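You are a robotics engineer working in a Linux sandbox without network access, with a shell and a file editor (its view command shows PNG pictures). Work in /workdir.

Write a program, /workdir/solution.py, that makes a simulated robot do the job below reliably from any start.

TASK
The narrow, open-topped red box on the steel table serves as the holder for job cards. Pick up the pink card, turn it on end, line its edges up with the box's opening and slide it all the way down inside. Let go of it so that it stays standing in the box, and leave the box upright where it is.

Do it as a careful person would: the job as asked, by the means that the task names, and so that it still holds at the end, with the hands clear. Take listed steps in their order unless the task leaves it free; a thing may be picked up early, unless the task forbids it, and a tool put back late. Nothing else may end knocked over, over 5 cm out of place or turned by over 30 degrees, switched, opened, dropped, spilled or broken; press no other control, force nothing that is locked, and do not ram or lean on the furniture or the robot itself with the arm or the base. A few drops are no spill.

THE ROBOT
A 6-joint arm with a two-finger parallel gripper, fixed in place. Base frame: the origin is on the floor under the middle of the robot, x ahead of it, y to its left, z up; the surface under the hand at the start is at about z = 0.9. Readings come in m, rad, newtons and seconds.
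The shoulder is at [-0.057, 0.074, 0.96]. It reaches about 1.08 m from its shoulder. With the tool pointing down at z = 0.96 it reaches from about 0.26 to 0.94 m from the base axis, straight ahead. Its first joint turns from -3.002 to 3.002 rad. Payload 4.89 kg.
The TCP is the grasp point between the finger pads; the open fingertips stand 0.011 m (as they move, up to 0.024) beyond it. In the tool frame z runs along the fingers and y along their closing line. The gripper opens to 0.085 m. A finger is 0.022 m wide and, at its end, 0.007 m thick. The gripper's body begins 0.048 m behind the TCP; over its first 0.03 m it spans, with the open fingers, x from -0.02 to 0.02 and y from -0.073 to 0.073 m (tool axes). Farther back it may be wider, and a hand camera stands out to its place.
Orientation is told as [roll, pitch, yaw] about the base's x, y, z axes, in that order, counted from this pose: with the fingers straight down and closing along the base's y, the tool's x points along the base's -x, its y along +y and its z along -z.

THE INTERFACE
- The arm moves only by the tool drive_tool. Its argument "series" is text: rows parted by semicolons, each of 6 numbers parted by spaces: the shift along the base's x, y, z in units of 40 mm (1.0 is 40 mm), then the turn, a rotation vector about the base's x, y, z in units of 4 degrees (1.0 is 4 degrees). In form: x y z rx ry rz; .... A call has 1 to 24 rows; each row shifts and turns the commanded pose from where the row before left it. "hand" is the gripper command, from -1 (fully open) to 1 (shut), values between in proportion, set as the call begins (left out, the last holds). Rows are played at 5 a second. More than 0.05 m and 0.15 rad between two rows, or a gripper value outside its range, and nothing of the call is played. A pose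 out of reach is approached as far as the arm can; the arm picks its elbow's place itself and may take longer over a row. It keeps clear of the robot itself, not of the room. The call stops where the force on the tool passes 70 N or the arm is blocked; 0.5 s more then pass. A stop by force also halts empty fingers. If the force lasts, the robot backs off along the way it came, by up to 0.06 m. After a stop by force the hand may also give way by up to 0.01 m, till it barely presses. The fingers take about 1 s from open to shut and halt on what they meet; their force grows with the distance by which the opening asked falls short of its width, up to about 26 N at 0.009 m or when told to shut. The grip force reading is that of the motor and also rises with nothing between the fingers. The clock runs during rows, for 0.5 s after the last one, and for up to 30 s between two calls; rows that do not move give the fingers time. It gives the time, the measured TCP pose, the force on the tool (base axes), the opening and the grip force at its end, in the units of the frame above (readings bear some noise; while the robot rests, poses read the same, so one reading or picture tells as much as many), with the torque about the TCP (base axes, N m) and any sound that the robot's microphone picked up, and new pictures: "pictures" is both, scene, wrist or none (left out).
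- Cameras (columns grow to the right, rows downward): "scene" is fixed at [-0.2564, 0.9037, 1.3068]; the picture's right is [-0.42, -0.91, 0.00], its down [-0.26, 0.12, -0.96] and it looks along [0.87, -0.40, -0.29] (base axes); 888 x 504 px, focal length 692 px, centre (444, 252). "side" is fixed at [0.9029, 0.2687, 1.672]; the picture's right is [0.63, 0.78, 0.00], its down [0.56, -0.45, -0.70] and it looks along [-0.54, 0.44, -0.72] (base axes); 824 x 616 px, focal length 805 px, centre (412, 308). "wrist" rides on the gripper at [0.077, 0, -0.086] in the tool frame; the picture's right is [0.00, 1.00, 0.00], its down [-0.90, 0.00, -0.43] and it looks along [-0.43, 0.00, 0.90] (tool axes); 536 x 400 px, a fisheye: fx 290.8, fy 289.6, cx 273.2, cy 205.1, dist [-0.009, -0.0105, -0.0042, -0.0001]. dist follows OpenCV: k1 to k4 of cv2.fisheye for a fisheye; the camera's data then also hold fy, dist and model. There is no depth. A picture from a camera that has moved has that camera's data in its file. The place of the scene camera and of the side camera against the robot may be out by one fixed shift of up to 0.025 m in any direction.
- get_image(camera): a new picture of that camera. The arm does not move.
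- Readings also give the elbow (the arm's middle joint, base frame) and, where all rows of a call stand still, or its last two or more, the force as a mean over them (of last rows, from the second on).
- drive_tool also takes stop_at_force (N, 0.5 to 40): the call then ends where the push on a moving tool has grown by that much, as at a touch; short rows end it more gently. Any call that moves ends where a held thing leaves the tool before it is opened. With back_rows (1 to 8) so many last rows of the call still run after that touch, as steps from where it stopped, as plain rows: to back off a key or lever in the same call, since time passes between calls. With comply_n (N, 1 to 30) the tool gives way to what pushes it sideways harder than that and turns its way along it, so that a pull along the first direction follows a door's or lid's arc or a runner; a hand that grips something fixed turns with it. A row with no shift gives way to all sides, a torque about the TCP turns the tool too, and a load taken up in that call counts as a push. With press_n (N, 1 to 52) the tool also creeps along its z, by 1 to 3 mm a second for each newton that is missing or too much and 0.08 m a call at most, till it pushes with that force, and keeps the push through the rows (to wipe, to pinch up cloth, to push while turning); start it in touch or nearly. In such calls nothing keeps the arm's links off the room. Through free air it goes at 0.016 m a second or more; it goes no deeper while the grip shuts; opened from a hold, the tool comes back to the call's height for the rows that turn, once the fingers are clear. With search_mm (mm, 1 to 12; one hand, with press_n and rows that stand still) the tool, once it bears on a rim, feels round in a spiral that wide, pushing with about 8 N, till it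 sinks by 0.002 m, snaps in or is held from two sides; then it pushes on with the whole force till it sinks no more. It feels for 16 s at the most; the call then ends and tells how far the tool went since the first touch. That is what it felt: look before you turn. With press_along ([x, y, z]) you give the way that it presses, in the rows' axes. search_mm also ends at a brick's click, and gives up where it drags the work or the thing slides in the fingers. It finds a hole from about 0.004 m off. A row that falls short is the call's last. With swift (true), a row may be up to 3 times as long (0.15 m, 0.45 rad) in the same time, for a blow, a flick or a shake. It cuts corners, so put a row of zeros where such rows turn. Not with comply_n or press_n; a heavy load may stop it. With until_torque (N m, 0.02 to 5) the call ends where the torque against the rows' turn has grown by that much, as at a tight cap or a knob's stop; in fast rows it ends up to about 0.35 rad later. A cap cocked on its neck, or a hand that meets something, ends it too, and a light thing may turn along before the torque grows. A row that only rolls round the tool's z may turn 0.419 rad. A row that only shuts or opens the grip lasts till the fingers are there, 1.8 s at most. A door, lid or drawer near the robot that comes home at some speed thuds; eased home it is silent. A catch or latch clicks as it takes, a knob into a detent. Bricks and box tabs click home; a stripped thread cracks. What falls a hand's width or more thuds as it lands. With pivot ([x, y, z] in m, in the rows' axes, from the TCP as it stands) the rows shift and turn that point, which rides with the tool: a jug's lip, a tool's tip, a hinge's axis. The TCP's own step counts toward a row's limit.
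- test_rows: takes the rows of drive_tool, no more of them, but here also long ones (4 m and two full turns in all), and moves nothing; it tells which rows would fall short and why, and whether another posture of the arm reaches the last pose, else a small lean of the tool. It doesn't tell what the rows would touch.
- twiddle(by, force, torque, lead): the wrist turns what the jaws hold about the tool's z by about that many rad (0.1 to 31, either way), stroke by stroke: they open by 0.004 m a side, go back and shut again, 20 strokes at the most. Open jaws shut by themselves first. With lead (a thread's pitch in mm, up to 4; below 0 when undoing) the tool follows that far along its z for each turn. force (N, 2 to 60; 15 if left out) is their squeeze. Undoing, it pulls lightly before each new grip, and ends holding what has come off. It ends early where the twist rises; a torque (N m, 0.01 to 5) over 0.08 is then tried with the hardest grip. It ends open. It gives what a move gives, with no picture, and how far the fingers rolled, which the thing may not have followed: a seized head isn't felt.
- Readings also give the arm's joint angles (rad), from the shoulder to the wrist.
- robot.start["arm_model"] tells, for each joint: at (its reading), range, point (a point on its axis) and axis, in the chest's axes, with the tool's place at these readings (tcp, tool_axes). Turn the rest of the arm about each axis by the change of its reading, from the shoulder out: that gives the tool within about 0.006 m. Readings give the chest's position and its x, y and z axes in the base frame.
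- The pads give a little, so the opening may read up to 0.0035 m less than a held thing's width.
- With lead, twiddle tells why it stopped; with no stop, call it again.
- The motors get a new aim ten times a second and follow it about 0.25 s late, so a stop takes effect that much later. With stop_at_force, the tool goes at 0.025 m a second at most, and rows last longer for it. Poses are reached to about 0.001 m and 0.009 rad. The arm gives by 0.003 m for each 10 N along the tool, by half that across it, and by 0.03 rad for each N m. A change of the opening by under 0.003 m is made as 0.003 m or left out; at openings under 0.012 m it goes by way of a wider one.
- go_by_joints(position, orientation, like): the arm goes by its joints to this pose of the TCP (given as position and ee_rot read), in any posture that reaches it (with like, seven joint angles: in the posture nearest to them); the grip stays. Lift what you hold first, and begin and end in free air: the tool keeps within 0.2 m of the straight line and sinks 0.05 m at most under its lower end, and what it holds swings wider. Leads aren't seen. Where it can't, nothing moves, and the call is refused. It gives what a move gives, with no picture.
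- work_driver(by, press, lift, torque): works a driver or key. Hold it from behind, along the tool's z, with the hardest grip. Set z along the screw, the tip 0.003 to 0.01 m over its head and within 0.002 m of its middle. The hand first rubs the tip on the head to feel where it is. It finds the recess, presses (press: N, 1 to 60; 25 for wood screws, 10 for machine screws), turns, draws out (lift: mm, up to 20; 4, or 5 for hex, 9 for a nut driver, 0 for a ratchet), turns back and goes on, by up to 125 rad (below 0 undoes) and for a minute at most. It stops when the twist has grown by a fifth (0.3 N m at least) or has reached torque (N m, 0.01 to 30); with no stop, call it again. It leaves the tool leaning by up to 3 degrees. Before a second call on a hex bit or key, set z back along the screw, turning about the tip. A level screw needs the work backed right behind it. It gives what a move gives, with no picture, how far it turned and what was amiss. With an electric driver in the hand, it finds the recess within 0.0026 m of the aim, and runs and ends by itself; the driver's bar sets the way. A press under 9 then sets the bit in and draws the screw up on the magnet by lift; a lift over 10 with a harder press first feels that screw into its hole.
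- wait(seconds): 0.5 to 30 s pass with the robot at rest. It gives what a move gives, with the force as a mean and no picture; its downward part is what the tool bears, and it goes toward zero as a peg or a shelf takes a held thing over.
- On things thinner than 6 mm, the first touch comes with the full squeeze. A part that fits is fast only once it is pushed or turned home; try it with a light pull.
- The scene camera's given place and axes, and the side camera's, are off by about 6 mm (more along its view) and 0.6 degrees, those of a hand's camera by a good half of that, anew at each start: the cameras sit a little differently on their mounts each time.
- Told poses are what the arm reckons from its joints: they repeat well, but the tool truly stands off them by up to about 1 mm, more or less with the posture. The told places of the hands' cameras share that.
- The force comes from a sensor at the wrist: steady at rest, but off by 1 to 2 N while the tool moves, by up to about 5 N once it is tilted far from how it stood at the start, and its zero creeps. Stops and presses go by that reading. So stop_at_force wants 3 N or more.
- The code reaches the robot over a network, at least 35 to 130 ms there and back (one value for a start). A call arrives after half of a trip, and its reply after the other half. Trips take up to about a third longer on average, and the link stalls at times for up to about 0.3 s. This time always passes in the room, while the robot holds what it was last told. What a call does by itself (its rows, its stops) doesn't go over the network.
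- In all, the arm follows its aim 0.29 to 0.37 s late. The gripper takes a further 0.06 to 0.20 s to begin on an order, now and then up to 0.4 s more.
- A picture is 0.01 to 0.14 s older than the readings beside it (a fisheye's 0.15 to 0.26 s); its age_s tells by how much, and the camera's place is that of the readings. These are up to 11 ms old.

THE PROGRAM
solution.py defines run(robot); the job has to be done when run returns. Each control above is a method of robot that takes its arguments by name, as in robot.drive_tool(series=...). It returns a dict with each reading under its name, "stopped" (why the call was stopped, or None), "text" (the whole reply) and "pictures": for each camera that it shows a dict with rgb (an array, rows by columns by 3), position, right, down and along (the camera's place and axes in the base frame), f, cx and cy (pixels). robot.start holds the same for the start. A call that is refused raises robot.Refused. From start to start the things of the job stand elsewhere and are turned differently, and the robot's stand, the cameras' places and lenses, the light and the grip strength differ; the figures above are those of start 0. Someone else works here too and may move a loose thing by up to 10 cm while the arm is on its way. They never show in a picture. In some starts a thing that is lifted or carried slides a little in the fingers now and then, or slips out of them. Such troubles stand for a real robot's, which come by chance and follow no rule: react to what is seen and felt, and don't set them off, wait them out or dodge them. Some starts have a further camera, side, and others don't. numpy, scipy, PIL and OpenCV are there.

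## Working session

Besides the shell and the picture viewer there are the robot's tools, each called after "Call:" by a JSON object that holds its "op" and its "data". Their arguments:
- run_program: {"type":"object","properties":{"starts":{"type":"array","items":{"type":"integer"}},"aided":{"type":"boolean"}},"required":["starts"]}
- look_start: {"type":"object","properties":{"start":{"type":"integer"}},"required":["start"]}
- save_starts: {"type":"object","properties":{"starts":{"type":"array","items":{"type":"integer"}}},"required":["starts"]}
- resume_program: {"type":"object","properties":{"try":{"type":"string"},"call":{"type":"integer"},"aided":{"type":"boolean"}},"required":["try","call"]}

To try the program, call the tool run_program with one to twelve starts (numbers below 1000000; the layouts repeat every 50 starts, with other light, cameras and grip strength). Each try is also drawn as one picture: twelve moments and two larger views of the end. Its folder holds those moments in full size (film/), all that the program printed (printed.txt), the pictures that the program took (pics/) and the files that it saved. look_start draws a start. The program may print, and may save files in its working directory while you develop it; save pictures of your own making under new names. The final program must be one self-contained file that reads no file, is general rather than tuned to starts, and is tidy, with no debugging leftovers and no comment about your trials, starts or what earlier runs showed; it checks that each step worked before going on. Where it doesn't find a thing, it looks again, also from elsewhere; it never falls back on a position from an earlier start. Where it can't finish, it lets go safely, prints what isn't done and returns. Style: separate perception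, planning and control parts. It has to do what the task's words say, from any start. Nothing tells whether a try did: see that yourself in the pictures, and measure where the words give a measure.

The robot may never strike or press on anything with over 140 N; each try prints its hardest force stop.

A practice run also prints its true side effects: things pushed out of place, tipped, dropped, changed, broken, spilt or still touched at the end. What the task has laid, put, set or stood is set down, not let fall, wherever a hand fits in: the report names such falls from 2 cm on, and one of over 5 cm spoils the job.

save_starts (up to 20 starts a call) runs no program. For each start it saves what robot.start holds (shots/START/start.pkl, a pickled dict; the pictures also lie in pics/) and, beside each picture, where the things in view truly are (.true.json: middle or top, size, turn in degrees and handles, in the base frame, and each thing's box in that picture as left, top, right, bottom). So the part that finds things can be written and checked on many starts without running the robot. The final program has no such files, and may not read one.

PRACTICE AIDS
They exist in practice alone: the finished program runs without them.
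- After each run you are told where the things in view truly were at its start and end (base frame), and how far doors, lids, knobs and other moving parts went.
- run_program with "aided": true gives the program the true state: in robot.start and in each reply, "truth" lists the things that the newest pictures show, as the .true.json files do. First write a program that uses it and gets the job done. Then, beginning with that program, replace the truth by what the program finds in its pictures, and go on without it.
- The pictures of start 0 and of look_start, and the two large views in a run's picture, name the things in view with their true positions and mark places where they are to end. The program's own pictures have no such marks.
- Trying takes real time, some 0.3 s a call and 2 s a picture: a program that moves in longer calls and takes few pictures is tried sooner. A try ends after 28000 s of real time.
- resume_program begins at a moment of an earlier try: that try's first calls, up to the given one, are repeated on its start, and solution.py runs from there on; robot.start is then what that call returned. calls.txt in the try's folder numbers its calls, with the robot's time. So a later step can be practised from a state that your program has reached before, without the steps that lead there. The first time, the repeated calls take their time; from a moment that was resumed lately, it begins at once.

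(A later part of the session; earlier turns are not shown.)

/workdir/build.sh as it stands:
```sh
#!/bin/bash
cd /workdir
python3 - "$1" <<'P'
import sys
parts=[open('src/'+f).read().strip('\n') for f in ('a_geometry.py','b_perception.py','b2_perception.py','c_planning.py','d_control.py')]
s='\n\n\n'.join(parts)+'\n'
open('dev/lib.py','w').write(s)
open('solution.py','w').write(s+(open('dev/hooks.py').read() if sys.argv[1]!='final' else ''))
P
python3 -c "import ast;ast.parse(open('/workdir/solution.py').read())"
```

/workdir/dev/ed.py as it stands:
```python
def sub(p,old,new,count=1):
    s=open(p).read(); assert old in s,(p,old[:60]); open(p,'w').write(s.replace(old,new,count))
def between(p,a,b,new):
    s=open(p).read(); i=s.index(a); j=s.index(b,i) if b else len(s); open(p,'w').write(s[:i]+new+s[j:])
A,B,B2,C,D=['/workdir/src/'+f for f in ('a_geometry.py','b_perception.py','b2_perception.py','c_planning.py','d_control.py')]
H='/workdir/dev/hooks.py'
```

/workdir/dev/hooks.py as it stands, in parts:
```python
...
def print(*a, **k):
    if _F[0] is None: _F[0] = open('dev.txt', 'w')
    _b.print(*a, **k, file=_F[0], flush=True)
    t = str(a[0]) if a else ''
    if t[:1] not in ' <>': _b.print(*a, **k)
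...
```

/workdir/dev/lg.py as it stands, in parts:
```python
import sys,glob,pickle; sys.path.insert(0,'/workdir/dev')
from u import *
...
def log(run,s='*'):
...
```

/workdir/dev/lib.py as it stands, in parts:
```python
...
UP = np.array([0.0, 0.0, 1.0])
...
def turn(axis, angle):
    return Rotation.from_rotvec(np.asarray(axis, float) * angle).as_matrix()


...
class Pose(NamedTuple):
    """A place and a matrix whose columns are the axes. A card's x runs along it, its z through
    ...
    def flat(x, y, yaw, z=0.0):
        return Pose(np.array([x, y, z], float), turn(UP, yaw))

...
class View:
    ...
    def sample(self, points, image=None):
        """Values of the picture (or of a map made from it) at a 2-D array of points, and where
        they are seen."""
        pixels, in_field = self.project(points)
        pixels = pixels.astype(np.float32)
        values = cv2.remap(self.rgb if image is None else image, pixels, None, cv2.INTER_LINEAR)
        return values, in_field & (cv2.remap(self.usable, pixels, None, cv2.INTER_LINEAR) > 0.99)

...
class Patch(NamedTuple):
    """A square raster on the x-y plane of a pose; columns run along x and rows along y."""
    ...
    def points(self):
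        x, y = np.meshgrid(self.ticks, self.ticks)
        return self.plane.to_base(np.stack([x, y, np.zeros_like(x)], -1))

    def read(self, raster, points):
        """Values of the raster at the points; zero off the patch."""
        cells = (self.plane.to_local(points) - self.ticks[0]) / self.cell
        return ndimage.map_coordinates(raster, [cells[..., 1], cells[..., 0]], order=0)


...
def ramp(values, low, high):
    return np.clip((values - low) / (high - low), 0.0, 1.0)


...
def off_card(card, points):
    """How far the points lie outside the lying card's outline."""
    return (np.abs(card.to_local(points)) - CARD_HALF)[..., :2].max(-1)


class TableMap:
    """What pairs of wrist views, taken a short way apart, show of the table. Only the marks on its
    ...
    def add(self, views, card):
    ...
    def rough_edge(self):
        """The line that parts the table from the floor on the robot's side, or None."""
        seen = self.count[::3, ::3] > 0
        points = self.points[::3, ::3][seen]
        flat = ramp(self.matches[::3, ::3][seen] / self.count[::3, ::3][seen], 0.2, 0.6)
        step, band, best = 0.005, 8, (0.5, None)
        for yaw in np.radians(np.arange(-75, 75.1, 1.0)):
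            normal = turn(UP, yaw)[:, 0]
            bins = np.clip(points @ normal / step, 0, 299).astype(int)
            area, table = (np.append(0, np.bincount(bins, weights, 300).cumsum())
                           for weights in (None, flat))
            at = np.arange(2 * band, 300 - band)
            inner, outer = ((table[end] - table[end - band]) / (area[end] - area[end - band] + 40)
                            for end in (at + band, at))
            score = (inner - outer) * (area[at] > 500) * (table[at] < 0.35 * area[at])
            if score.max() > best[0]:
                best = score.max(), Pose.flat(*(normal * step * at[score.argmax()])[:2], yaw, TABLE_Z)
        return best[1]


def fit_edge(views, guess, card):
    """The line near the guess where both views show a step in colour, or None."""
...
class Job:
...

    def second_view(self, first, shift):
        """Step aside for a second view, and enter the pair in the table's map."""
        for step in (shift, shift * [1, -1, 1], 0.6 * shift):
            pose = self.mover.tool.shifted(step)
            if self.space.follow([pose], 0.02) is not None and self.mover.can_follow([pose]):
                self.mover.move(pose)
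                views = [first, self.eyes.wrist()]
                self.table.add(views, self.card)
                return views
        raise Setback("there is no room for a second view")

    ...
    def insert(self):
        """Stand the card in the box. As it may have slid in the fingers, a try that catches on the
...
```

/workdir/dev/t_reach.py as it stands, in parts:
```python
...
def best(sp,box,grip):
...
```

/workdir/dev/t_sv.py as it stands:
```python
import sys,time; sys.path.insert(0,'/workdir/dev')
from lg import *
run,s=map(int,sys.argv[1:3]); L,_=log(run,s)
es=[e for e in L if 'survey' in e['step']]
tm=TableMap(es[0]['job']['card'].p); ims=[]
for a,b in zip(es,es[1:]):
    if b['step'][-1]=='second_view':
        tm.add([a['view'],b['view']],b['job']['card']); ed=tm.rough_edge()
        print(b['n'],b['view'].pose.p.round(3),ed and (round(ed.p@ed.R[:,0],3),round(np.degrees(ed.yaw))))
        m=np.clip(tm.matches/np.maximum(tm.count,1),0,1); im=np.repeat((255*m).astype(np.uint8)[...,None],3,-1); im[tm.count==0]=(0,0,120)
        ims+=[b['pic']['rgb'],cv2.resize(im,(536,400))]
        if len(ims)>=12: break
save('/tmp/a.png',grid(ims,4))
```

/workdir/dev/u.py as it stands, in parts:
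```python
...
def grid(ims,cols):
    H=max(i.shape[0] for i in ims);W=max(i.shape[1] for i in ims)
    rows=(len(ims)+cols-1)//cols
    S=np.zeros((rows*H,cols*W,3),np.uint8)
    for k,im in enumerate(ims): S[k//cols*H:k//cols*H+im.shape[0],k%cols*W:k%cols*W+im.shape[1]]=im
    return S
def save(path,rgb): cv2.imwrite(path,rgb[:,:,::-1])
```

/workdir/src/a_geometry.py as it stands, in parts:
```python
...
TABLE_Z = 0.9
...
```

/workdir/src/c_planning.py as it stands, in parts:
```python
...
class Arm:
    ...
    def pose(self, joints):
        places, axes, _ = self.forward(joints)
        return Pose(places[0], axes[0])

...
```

View /tmp/a.png

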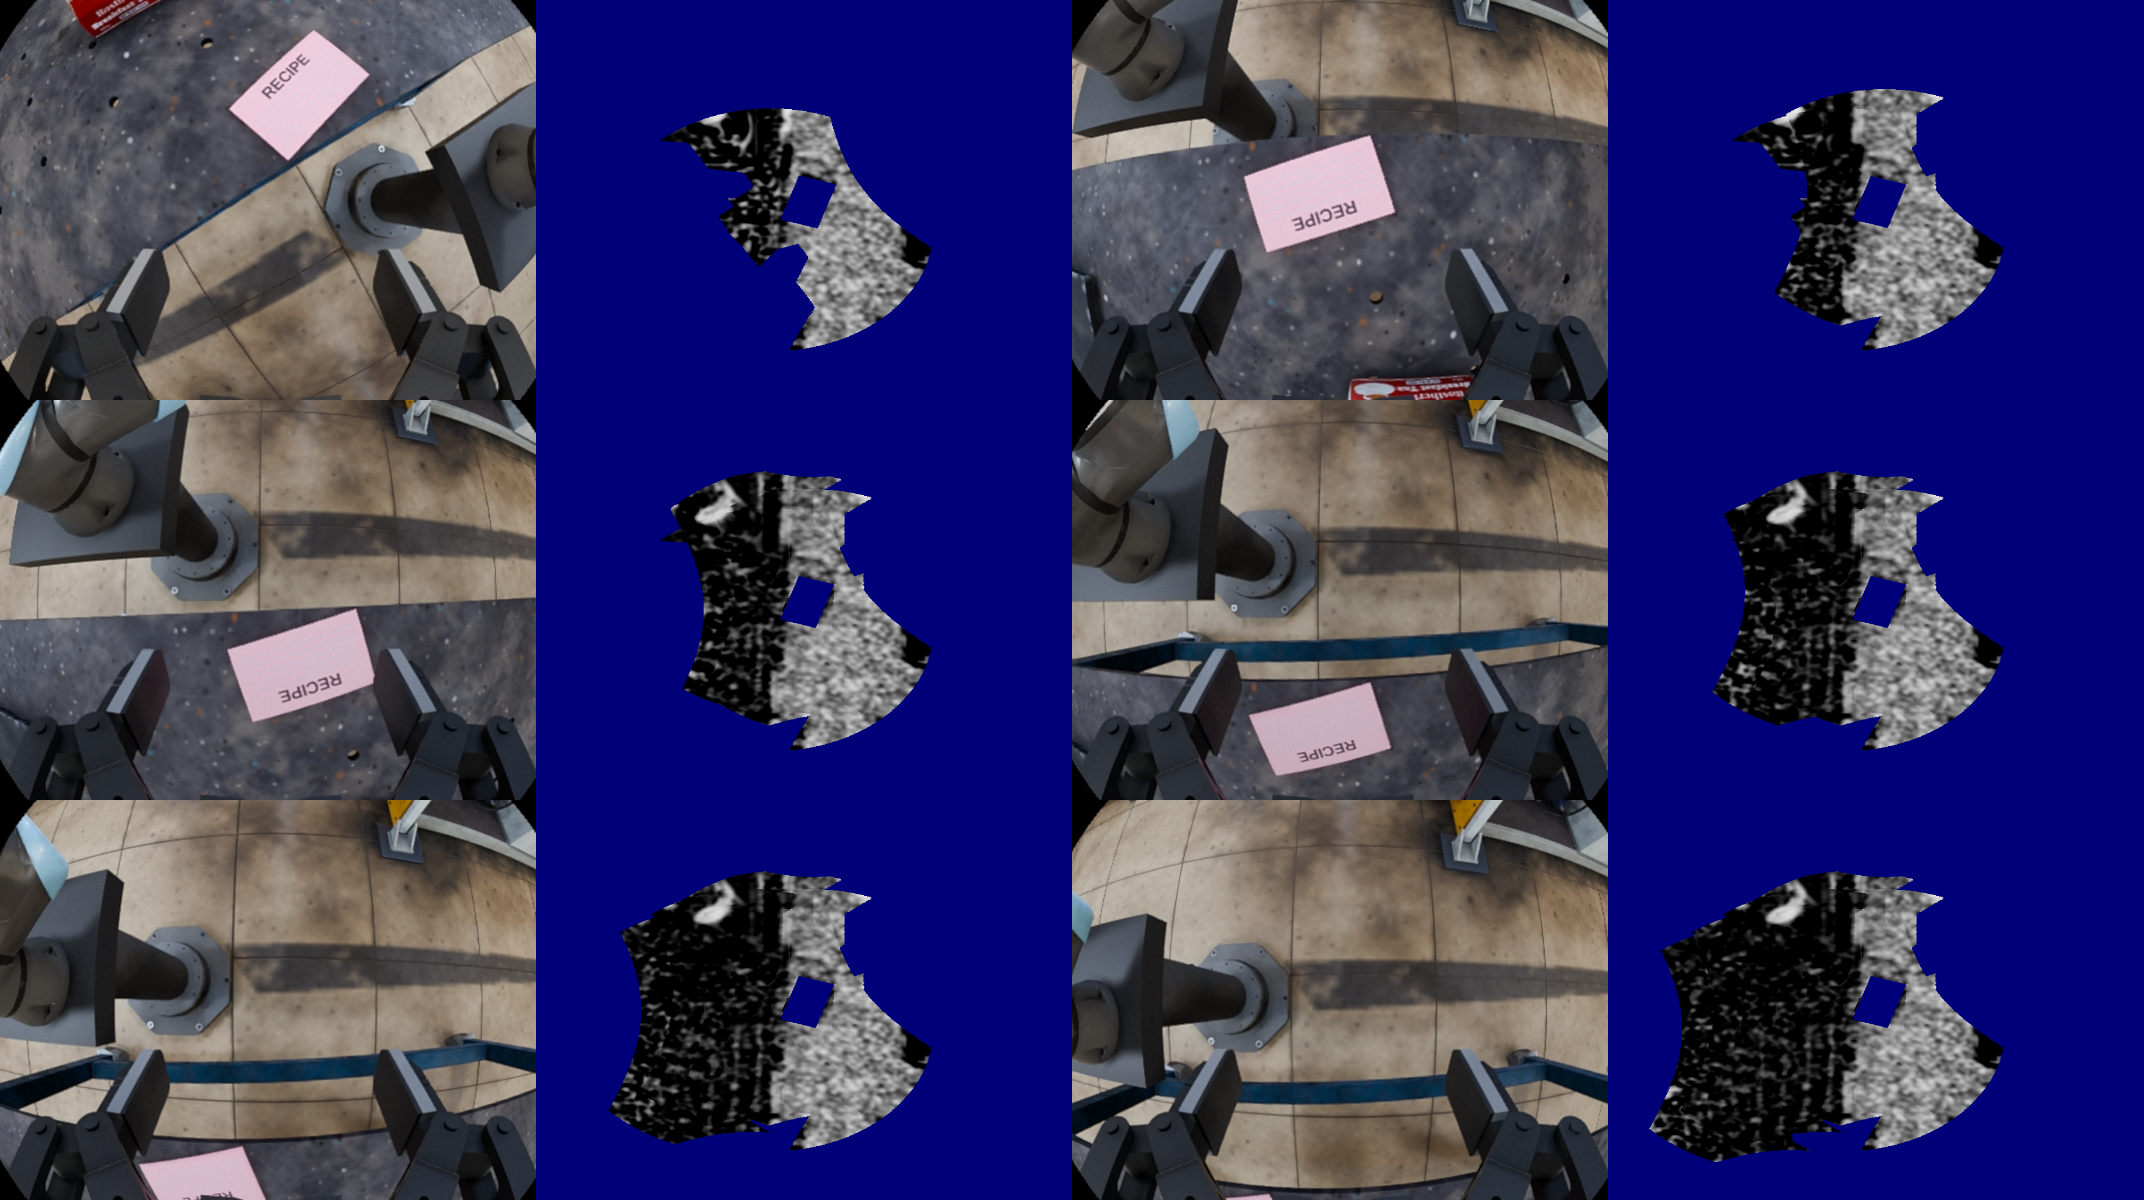

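```bash
cd /workdir; cat > dev/t_sv2.py <<'E'
import sys,time; sys.path.insert(0,'/workdir/dev')
from lg import *
import lib,inspect,textwrap
src=textwrap.dedent(inspect.getsource(TableMap.rough_edge)).replace("(0.5, None)","(0.0, None)").replace("return best[1]","return best")
exec(src,lib.__dict__)
for run,s in eval(sys.argv[1]):
    L,_=log(run,s)
    es=[e for e in L if 'survey' in e['step']]
    tm=TableMap(es[0]['job']['card'].p); out=[]
    for a,b in zip(es,es[1:]):
        if b['step'][-1]=='second_view':
            tm.add([a['view'],b['view']],b['job']['card']); sc,ed=lib.rough_edge(tm)
            out.append('%.2f:%s'%(sc,ed and '%.3f/%.0f'%(ed.p@ed.R[:,0],np.degrees(ed.yaw))))
            if len(out)>=6: break
    m=(tm.matches/np.maximum(tm.count,1))[(tm.count>0)&(tm.points[...,0]>0.3)]
    print(run,s,*out,'table match',np.percentile(m,[25,50,75]).round(2))
E
python dev/t_sv2.py "[(29,s) for s in starts(29)]+[(28,s) for s in starts(28)]"
```

```text
29 51 0.58:0.255/1 0.68:0.250/2 table match [0.65 0.73 0.79]
29 52 0.00:None 0.00:None 0.72:0.265/4 table match [0.68 0.74 0.79]
29 101 0.54:0.235/-5 0.42:0.250/1 0.42:0.250/0 0.41:0.255/3 0.42:0.255/3 0.42:0.255/3 table match [0.43 0.52 0.61]
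29 102 0.00:None 0.00:None 0.69:0.285/5 table match [0.68 0.74 0.79]
29 107 0.00:None 0.00:None 0.00:None 0.00:None 0.00:None 0.67:0.260/2 table match [0.68 0.75 0.8 ]
29 109 0.64:0.285/0 0.67:0.300/3 table match [0.58 0.69 0.76]
29 111 0.65:0.245/2 0.78:0.275/4 table match [0.49 0.7  0.77]
29 119 0.47:0.415/75 0.53:0.410/75 0.52:0.405/75 table match [0.54 0.7  0.77]
29 126 0.00:None 0.71:0.275/4 table match [0.69 0.75 0.8 ]
29 129 0.00:None 0.00:None 0.00:None 0.65:0.255/1 table match [0.58 0.7  0.76]
28 51 0.59:0.255/1 0.67:0.250/2 table match [0.65 0.73 0.79]
28 52 0.00:None 0.00:None 0.71:0.265/4 table match [0.69 0.74 0.79]
28 59 0.61:0.295/1 0.67:0.305/3 table match [0.68 0.77 0.82]
28 76 0.00:None 0.71:0.280/4 table match [0.7  0.76 0.8 ]
28 79 0.00:None 0.00:None 0.00:None 0.64:0.265/2 table match [0.52 0.7  0.78]
28 100 0.00:None 0.00:None 0.00:None 0.73:0.280/5 table match [0.71 0.78 0.82]
28 103 0.73:0.280/4 0.78:0.285/5 table match [0.71 0.78 0.83]
28 105 0.38:0.225/75 0.47:0.230/75 0.45:0.220/75 0.63:0.250/0 table match [0.4  0.62 0.71]
```

```bash
cd /workdir; grep -v "picture\|^    #" runs/029_start119/dev.txt | head -24 | cut -c1-200; python dev/t_sv.py 29 119
```

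```text
      TRUE job card [0.514 0.458 0.901] yaw -172.0 tilt 0 [0.9, 0.902] 
      TRUE tea box [0.42  0.907 0.903] yaw 142.0 tilt None None 
> attempt
>> take_from_table
>>> spot_things
<<< spot_things cpu 1.6 | card err -8.8 -3.8 mm -0.2 deg | box err -40.3 -7.6 mm 2.6 deg | edge -  | werr [0. 0.]
>>> survey
<<< survey cpu 1.2 | card err -0.0 0.4 mm -0.2 deg | box err -40.3 -7.6 mm 2.6 deg | edge 0.4050 75.00 depth 0.1708 | werr [2.3984 7.9756]
>>> measure_box
<<< measure_box cpu 0.6 | card err -0.0 0.4 mm -0.2 deg | box err 1.9 -0.4 mm -0.3 deg | edge 0.4050 75.00 depth 0.1708 | werr [2.3984 7.9756]
>>> bring_to_edge
    plan_approach pick c4.93 y0.29 yaw69 sl52 s-1 slide cost 2.51 hold 180 (0.514 0.458 8) (0.582 0.440 8) (0.553 0.333 69) (0.543 0.336 69) (0.532 0.293 69)
>>>> measure_edge
<<<< measure_edge cpu 0.7 | card err -0.0 0.4 mm -0.2 deg | box err 1.9 -0.4 mm -0.3 deg | edge 0.2524 2.27 depth 0.2793 | werr [2.3984 7.9756]
    plan_approach pick c5.58 y0.45 yaw8 sl52 s1 slide cost 2.48 hold 180 (0.514 0.458 8) (0.514 0.458 8) (0.295 0.450 8) (0.295 0.450 8) (0.251 0.448 8)
>>>> slide
>>>>> card_is_at
<<<<< card_is_at cpu 0.0 | card err 1.4 -0.9 mm -0.1 deg | box err 1.9 -0.4 mm -0.3 deg | edge 0.2524 2.27 depth 0.2807 | werr [2.3984 7.9756]
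>>>>> card_is_at
<<<<< card_is_at cpu 0.0 | card err 3.6 -0.7 mm -0.1 deg | box err 1.9 -0.4 mm -0.3 deg | edge 0.2524 2.27 depth 0.2829 | werr [2.3984 7.9756]
      TRUE job card [0.339 0.453 0.901] yaw -172.0 tilt 0 [0.9, 0.902] 
      TRUE job card [0.295 0.452 0.901] yaw -172.0 tilt 0 [0.9, 0.902] 
>>>>> card_is_at
<<<<< card_is_at cpu 0.0 | card err 3.2 -1.1 mm 0.3 deg | box err 1.9 -0.4 mm -0.3 deg | edge 0.2524 2.27 depth 0.0634 | werr [2.3984 7.9756]
13 [0.431 0.424 1.18 ] None
23 [0.456 0.494 1.173] (np.float64(0.41), 75)
27 [0.386 0.439 1.172] (np.float64(0.405), 75)
```

View /tmp/a.png

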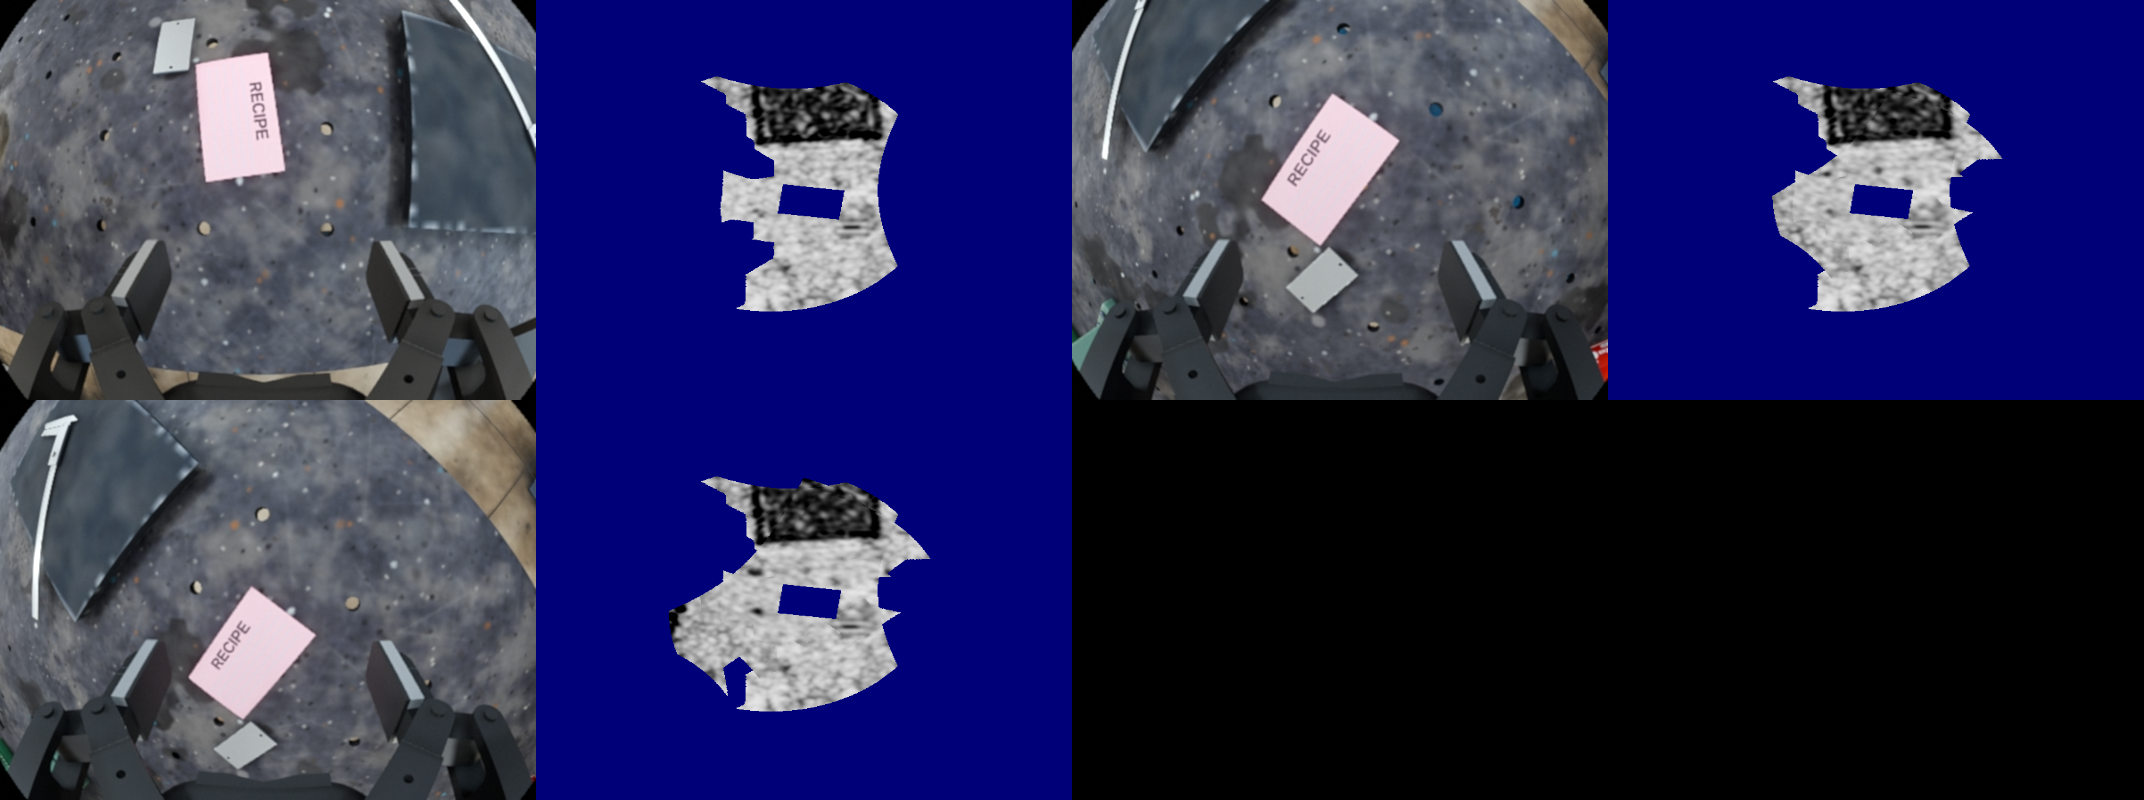

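```bash
cd /workdir; cat > dev/t_fl.py <<'E'
import sys,time; sys.path.insert(0,'/workdir/dev')
from lg import *
def match(cols,seen,cell,fine,coarse,soft=0.04):
    def blur(v,w): return cv2.GaussianBlur(v*seen,(0,0),w/cell)/(cv2.GaussianBlur(seen,(0,0),w/cell)+1e-6)
    a,b=(np.tanh((blur(g,fine)-blur(g,coarse))/soft) for g in (np.log(c.mean(-1)+10.) for c in cols))
    return 2*blur(a*b,coarse)/(blur(a*a+b*b,coarse)+0.15)
ims=[]
for run,s in eval(sys.argv[1]):
    L,_=log(run,s)
    es=[e for e in L if 'survey' in e['step']]
    tm=TableMap(es[0]['job']['card'].p); acc=np.zeros((3,*tm.count.shape),np.float32); k=0
    for a,b in zip(es,es[1:]):
        if b['step'][-1]=='second_view':
            vs=[a['view'],b['view']]; tm.add(vs,b['job']['card']); k+=1
            eye=vs[0].pose.p; F=eye+(tm.points-eye)*eye[2]/(eye[2]-TABLE_Z)
            cols,seen=zip(*(v.sample(F) for v in vs)); seen=(seen[0]&seen[1]&(np.linalg.norm(tm.points-eye,axis=-1)<0.46)).astype(np.float32)
            acc[0]+=seen; acc[1]+=seen*match(cols,seen,0.002,0.0012,0.005); acc[2]+=seen*match(cols,seen,0.002,0.002,0.01)
            if k>=5: break
    for m,c in ((tm.matches,tm.count),(acc[1],acc[0]),(acc[2],acc[0])):
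        im=np.repeat((255*np.clip(m/np.maximum(c,1),0,1)).astype(np.uint8)[...,None],3,-1); im[c==0]=(0,0,120); ims.append(cv2.resize(im,(300,300),interpolation=cv2.INTER_AREA))
save('/tmp/a.png',grid(ims,6))
E
python dev/t_fl.py "[(29,119),(29,101),(28,105),(29,107),(29,111),(29,126),(21,73),(29,52)]"
```

```text
(no output)
```

View /tmp/a.png

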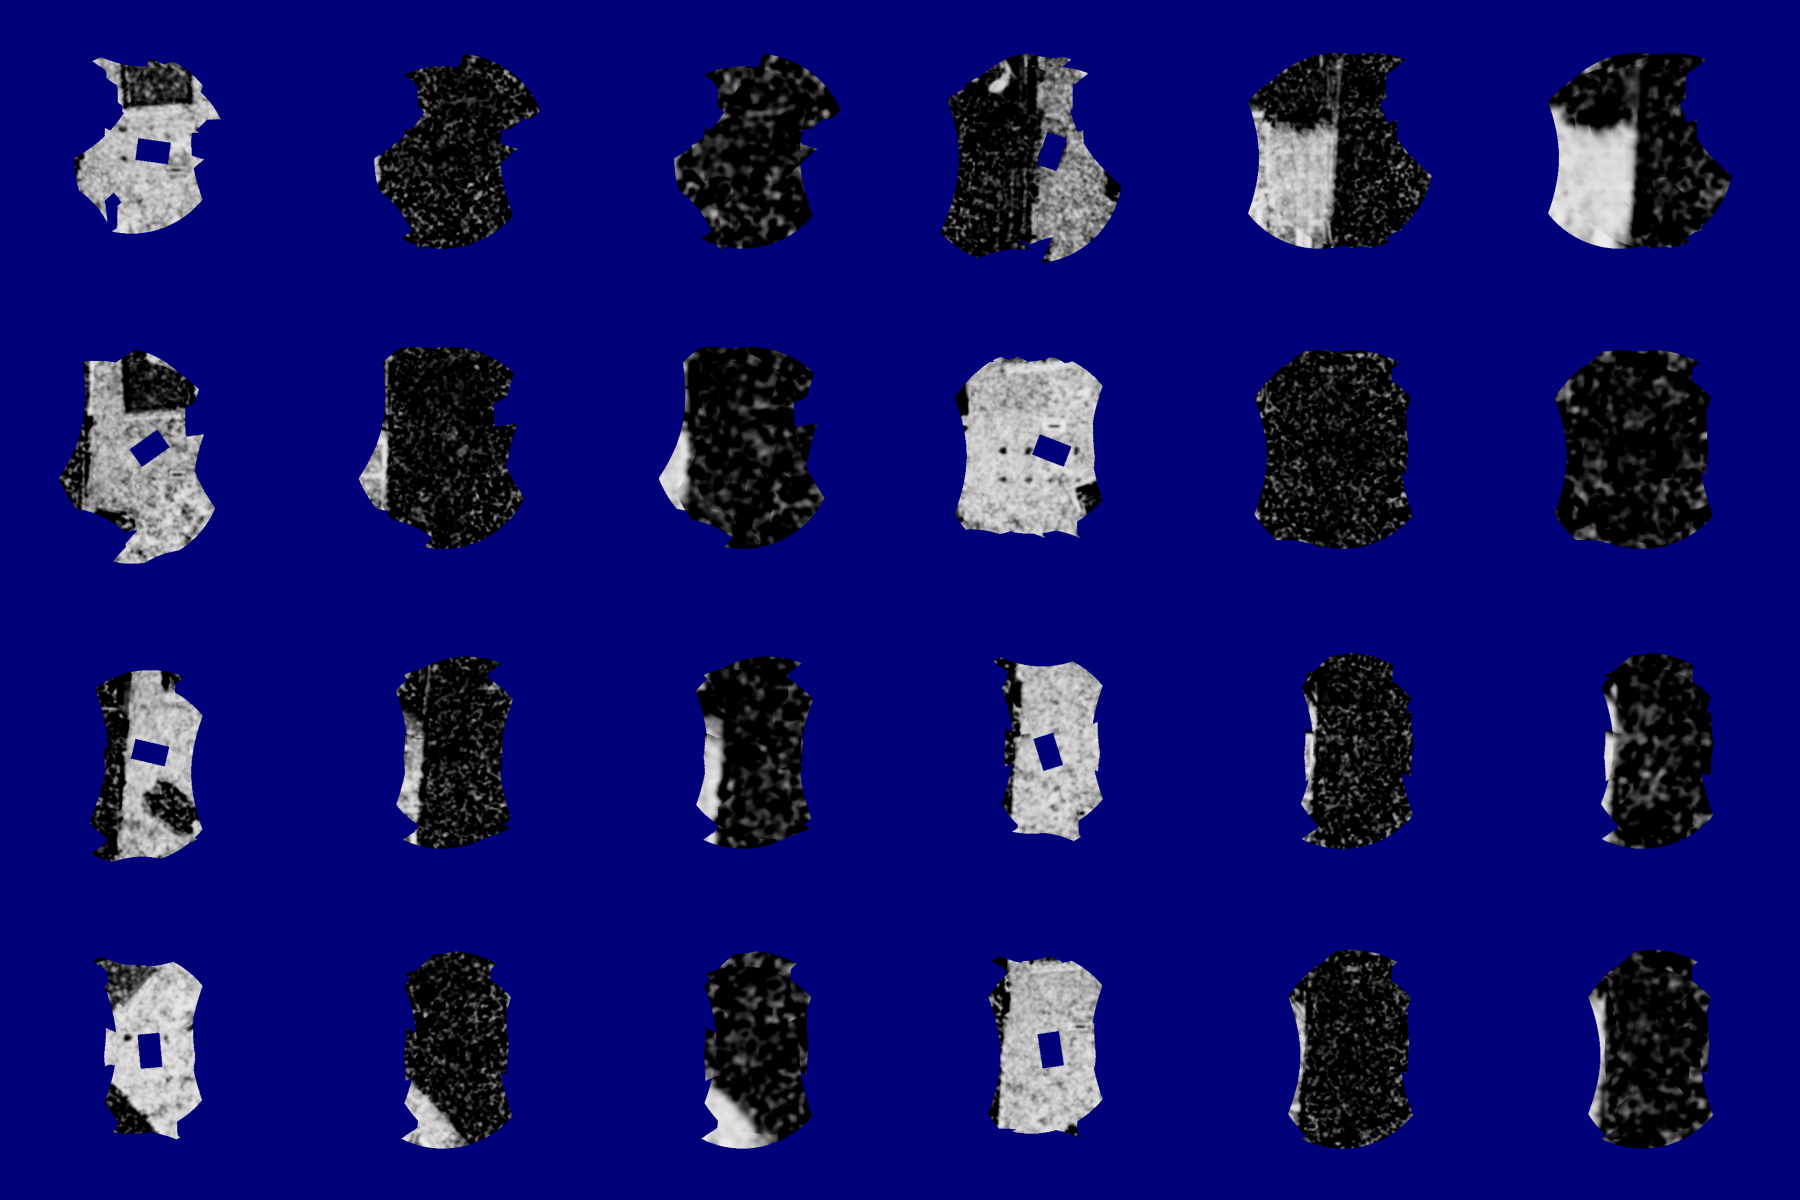

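```bash
cd /workdir; python - <<'E'
import sys; sys.path.insert(0,'dev')
from ed import *
between(B2,"class TableMap:","def fit_edge(",'''class TableMap:
    """What pairs of wrist views, taken a short way apart, show at the table's height. Marks on its
    top lie at the same place in both; raised things shift one way and the floor far the other."""

    def __init__(self, middle):
        self.patch = Patch(Pose.flat(*middle[:2], 0.0, TABLE_Z), 0.6, 0.002)
        self.points = self.patch.points()
        self.count, self.matches, self.pale, self.floor, self.clutter = np.zeros(
            (5, *self.points.shape[:2]), np.float32)
        self.usual = 1.0        # how well bare table matches with this camera

    def _blur(self, values, seen, width):
        spread = width / self.patch.cell
        return (cv2.GaussianBlur(values * seen, (0, 0), spread)
                / (cv2.GaussianBlur(seen, (0, 0), spread) + 1e-6))

    def _compare(self, views, points, wanted, fine, coarse):
        """Where both views show the points, how alike their marks are, and the second's brightness."""
        colours, seen = zip(*(view.sample(points) for view in views))
        seen = (seen[0] & seen[1] & wanted).astype(np.float32)
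        greys = [np.log(rgb.mean(-1) + 10.0) for rgb in colours]
        a, b = (np.tanh((self._blur(grey, seen, fine) - self._blur(grey, seen, coarse)) / 0.04)
                for grey in greys)
        match = 2 * self._blur(a * b, seen, coarse) / (self._blur(a * a + b * b, seen, coarse) + 0.15)
        return seen, seen * match, greys[1]

    def add(self, views, card):
        eye = views[0].pose.p
        wanted = np.linalg.norm(self.points - views[1].pose.p, axis=-1) < 0.46
        wanted &= off_card(card, self.points) > 0.006
        seen, match, grey = self._compare(views, self.points, wanted, 0.0012, 0.005)
        self.count += seen
        self.matches += match
        self.pale += seen * (grey - self._blur(grey, seen, 0.04) > 0.3)
        on_floor = eye + (self.points - eye) * eye[2] / (eye[2] - TABLE_Z)
        self.floor += self._compare(views, on_floor, wanted, 0.002, 0.01)[1] > 0.65
        top = (self.count > 0) & (self.floor == 0)
        self.usual = np.percentile(self.matches[top] / self.count[top], 75)
        self._find_clutter()

    def _find_clutter(self):
        """Mark wide patches that don't look like bare table, and faintly what wasn't seen."""
        disc = cv2.getStructuringElement(cv2.MORPH_ELLIPSE, (13, 13))
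        matches, count = (cv2.GaussianBlur(values, (0, 0), 3) for values in (self.matches, self.count))
        odd = (matches < 0.7 * self.usual * count) | (self.pale > 0.5 * self.count)
        odd = cv2.morphologyEx(odd.astype(np.float32), cv2.MORPH_OPEN, disc)
        self.clutter = np.maximum(cv2.dilate(odd, disc), 0.1 * (self.count == 0))

    def clutter_at(self, points):
        return self.patch.read(self.clutter, points)

    def rough_edge(self):
        """The line that parts the table from the floor on the robot's side, or None."""
        seen = np.zeros(self.count.shape, bool)
        seen[::3, ::3] = (self.count + self.floor)[::3, ::3] > 0
        is_floor = self.floor[seen] > 0
        is_top = ramp(self.matches[seen] / np.maximum(self.count[seen], 1) / self.usual, 0.27, 0.8)
        step, band, best = 0.005, 8, (0.4, None)
        at = np.arange(2 * band, 300 - band)
        for yaw in np.radians(np.arange(-75, 75.1, 1.0)):
            normal = turn(UP, yaw)[:, 0]
            bins = np.clip(self.points[seen] @ normal / step, 0, 299).astype(int)
            area, top, floor = (np.append(0, np.bincount(bins, weights, 300).cumsum())
                                for weights in (None, is_top, is_floor))
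            inner, outer = ((top[end] - top[end - band]) / (area[end] - area[end - band] + 40)
                            for end in (at + band, at))
            score = (inner - outer) * (floor[at] > max(250, 0.7 * floor[-1]))
            if score.max() > best[0]:
                best = score.max(), Pose.flat(*(normal * step * at[score.argmax()])[:2], yaw, TABLE_Z)
        return best[1]


''')
E
./build.sh dev; cat > dev/t_sv2.py <<'E'
import sys,time; sys.path.insert(0,'/workdir/dev')
from lg import *
import lib,inspect,textwrap
src=textwrap.dedent(inspect.getsource(TableMap.rough_edge)).replace("(0.4, None)","(0.0, None)").replace("return best[1]","return best+(floor[-1],)")
exec(src,lib.__dict__)
for run,s in eval(sys.argv[1]):
    try: L,_=log(run,s)
    except Exception: continue
    es=[e for e in L if {'survey','measure_edge'}&set(e['step'])]
    tm=TableMap(es[0]['job']['card'].p); out=[]; t0=time.process_time()
    for a,b in zip(es,es[1:]):
        if b['step'][-1]=='second_view':
            tm.add([a['view'],b['view']],b['job']['card']); sc,ed,fl=lib.rough_edge(tm)
            out.append(('M' if 'measure_edge' in b['step'] else '')+('%.2f:%.3f/%.0f'%(sc,ed.p@ed.R[:,0],np.degrees(ed.yaw)) if ed else '-%d'%fl))
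            if len(out)>=7: break
    ed=L[-1]['job']['edge']
    print(run,s,*out,'usual %.2f'%tm.usual,'| final',ed and '%.3f/%.0f'%(ed.p@ed.R[:,0],np.degrees(ed.yaw)),'%.1fs'%((time.process_time()-t0)/len(out)))
E
python dev/t_sv2.py "[(r,s) for r in (29,28,21,20,19) for s in starts(r)]"
```

```text
29 51 0.58:0.240/-4 0.68:0.250/2 M0.73:0.255/3 usual 0.77 | final 0.257/2 0.3s
29 52 -8 -8 0.72:0.265/4 M0.74:0.265/3 usual 0.78 | final 0.262/3 0.3s
29 101 0.57:0.235/-5 0.53:0.250/1 0.54:0.250/1 0.53:0.250/1 0.54:0.250/1 0.54:0.250/1 0.54:0.250/1 usual 0.56 | final 0.257/3 0.3s
29 102 -5 -5 0.70:0.285/5 M0.75:0.265/3 usual 0.78 | final 0.260/3 0.3s
29 107 -0 -0 -3 -3 -3 0.67:0.260/2 M0.71:0.265/4 usual 0.80 | final 0.258/3 0.3s
29 109 0.70:0.285/1 0.67:0.300/3 M0.72:0.290/1 usual 0.75 | final 0.308/3 0.3s
29 111 0.65:0.245/2 0.78:0.275/4 M0.74:0.265/3 usual 0.75 | final 0.258/3 0.3s
29 119 -4 -7 -13 M-23 M0.73:0.280/7 usual 0.77 | final 0.252/2 0.3s
29 126 -179 0.72:0.290/5 M0.76:0.265/3 usual 0.78 | final 0.260/2 0.3s
29 129 -5 -8 -8 0.65:0.255/1 M0.73:0.260/2 usual 0.75 | final 0.260/3 0.3s
28 51 0.59:0.240/-4 0.67:0.250/2 M0.73:0.255/3 usual 0.77 | final 0.258/3 0.3s
28 52 -8 -9 0.71:0.265/4 M0.74:0.265/3 usual 0.77 | final 0.262/3 0.3s
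28 59 0.74:0.285/1 0.68:0.305/3 M0.72:0.305/2 usual 0.81 | final 0.308/3 0.3s
28 76 -230 0.72:0.280/4 M0.72:0.250/2 usual 0.79 | final 0.263/3 0.3s
28 79 -18 -19 -19 0.63:0.265/2 M0.66:0.275/4 usual 0.77 | final 0.258/2 0.3s
28 100 -25 -25 -80 0.73:0.280/5 M0.78:0.270/4 usual 0.81 | final 0.258/3 0.3s
28 103 0.73:0.280/4 0.77:0.290/5 M0.73:0.275/4 usual 0.80 | final 0.257/3 0.3s
28 105 -4 -4 -15 0.64:0.250/0 M0.67:0.250/2 usual 0.69 | final 0.256/2 0.3s
21 51 0.60:0.255/1 0.69:0.260/3 M0.74:0.260/3 usual 0.77 | final 0.259/3 0.3s
21 56 -1 -2 -9 -17 0.70:0.355/4 M0.72:0.350/2 usual 0.77 | final 0.341/2 0.3s
21 60 -2 -3 -23 -91 M0.77:0.325/2 usual 0.79 | final 0.329/3 0.3s
21 69 -3 -4 -73 0.71:0.285/5 M0.64:0.260/2 usual 0.72 | final 0.262/3 0.3s
21 70 -23 -23 -23 -65 0.74:0.285/4 M0.71:0.255/2 usual 0.78 | final 0.258/3 0.3s
21 73 0.76:0.205/-46 0.80:0.250/-42 M0.74:0.265/-42 usual 0.83 | final 0.257/-42 0.3s
21 74 0.71:0.380/3 0.71:0.390/2 M0.71:0.370/4 usual 0.75 | final 0.374/2 0.3s
21 79 -15 -16 -16 0.63:0.265/2 M0.66:0.255/2 usual 0.77 | final 0.257/2 0.3s
20 50 -21 -21 -102 M0.72:0.270/4 usual 0.76 | final 0.258/3 0.3s
20 52 -7 -7 0.73:0.265/4 M0.75:0.255/2 M0.75:0.255/2 usual 0.79 | final 0.263/3 0.3s
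20 53 0.72:0.285/4 0.77:0.290/5 M0.67:0.280/4 usual 0.75 | final 0.261/3 0.3s
20 55 -3 -3 -5 0.44:0.275/5 0.64:0.270/3 M0.67:0.270/4 usual 0.61 | final 0.257/3 0.3s
20 61 0.70:0.245/2 0.76:0.275/4 M0.74:0.275/4 usual 0.72 | final 0.258/3 0.3s
20 69 -4 -4 -69 0.71:0.285/5 M0.67:0.250/1 usual 0.71 | final 0.262/3 0.3s
20 70 -20 -21 -22 -70 0.75:0.285/4 M0.71:0.255/2 usual 0.77 | final 0.258/3 0.3s
20 76 -224 0.71:0.280/4 M0.72:0.265/3 usual 0.80 | final 0.262/3 0.3s
```

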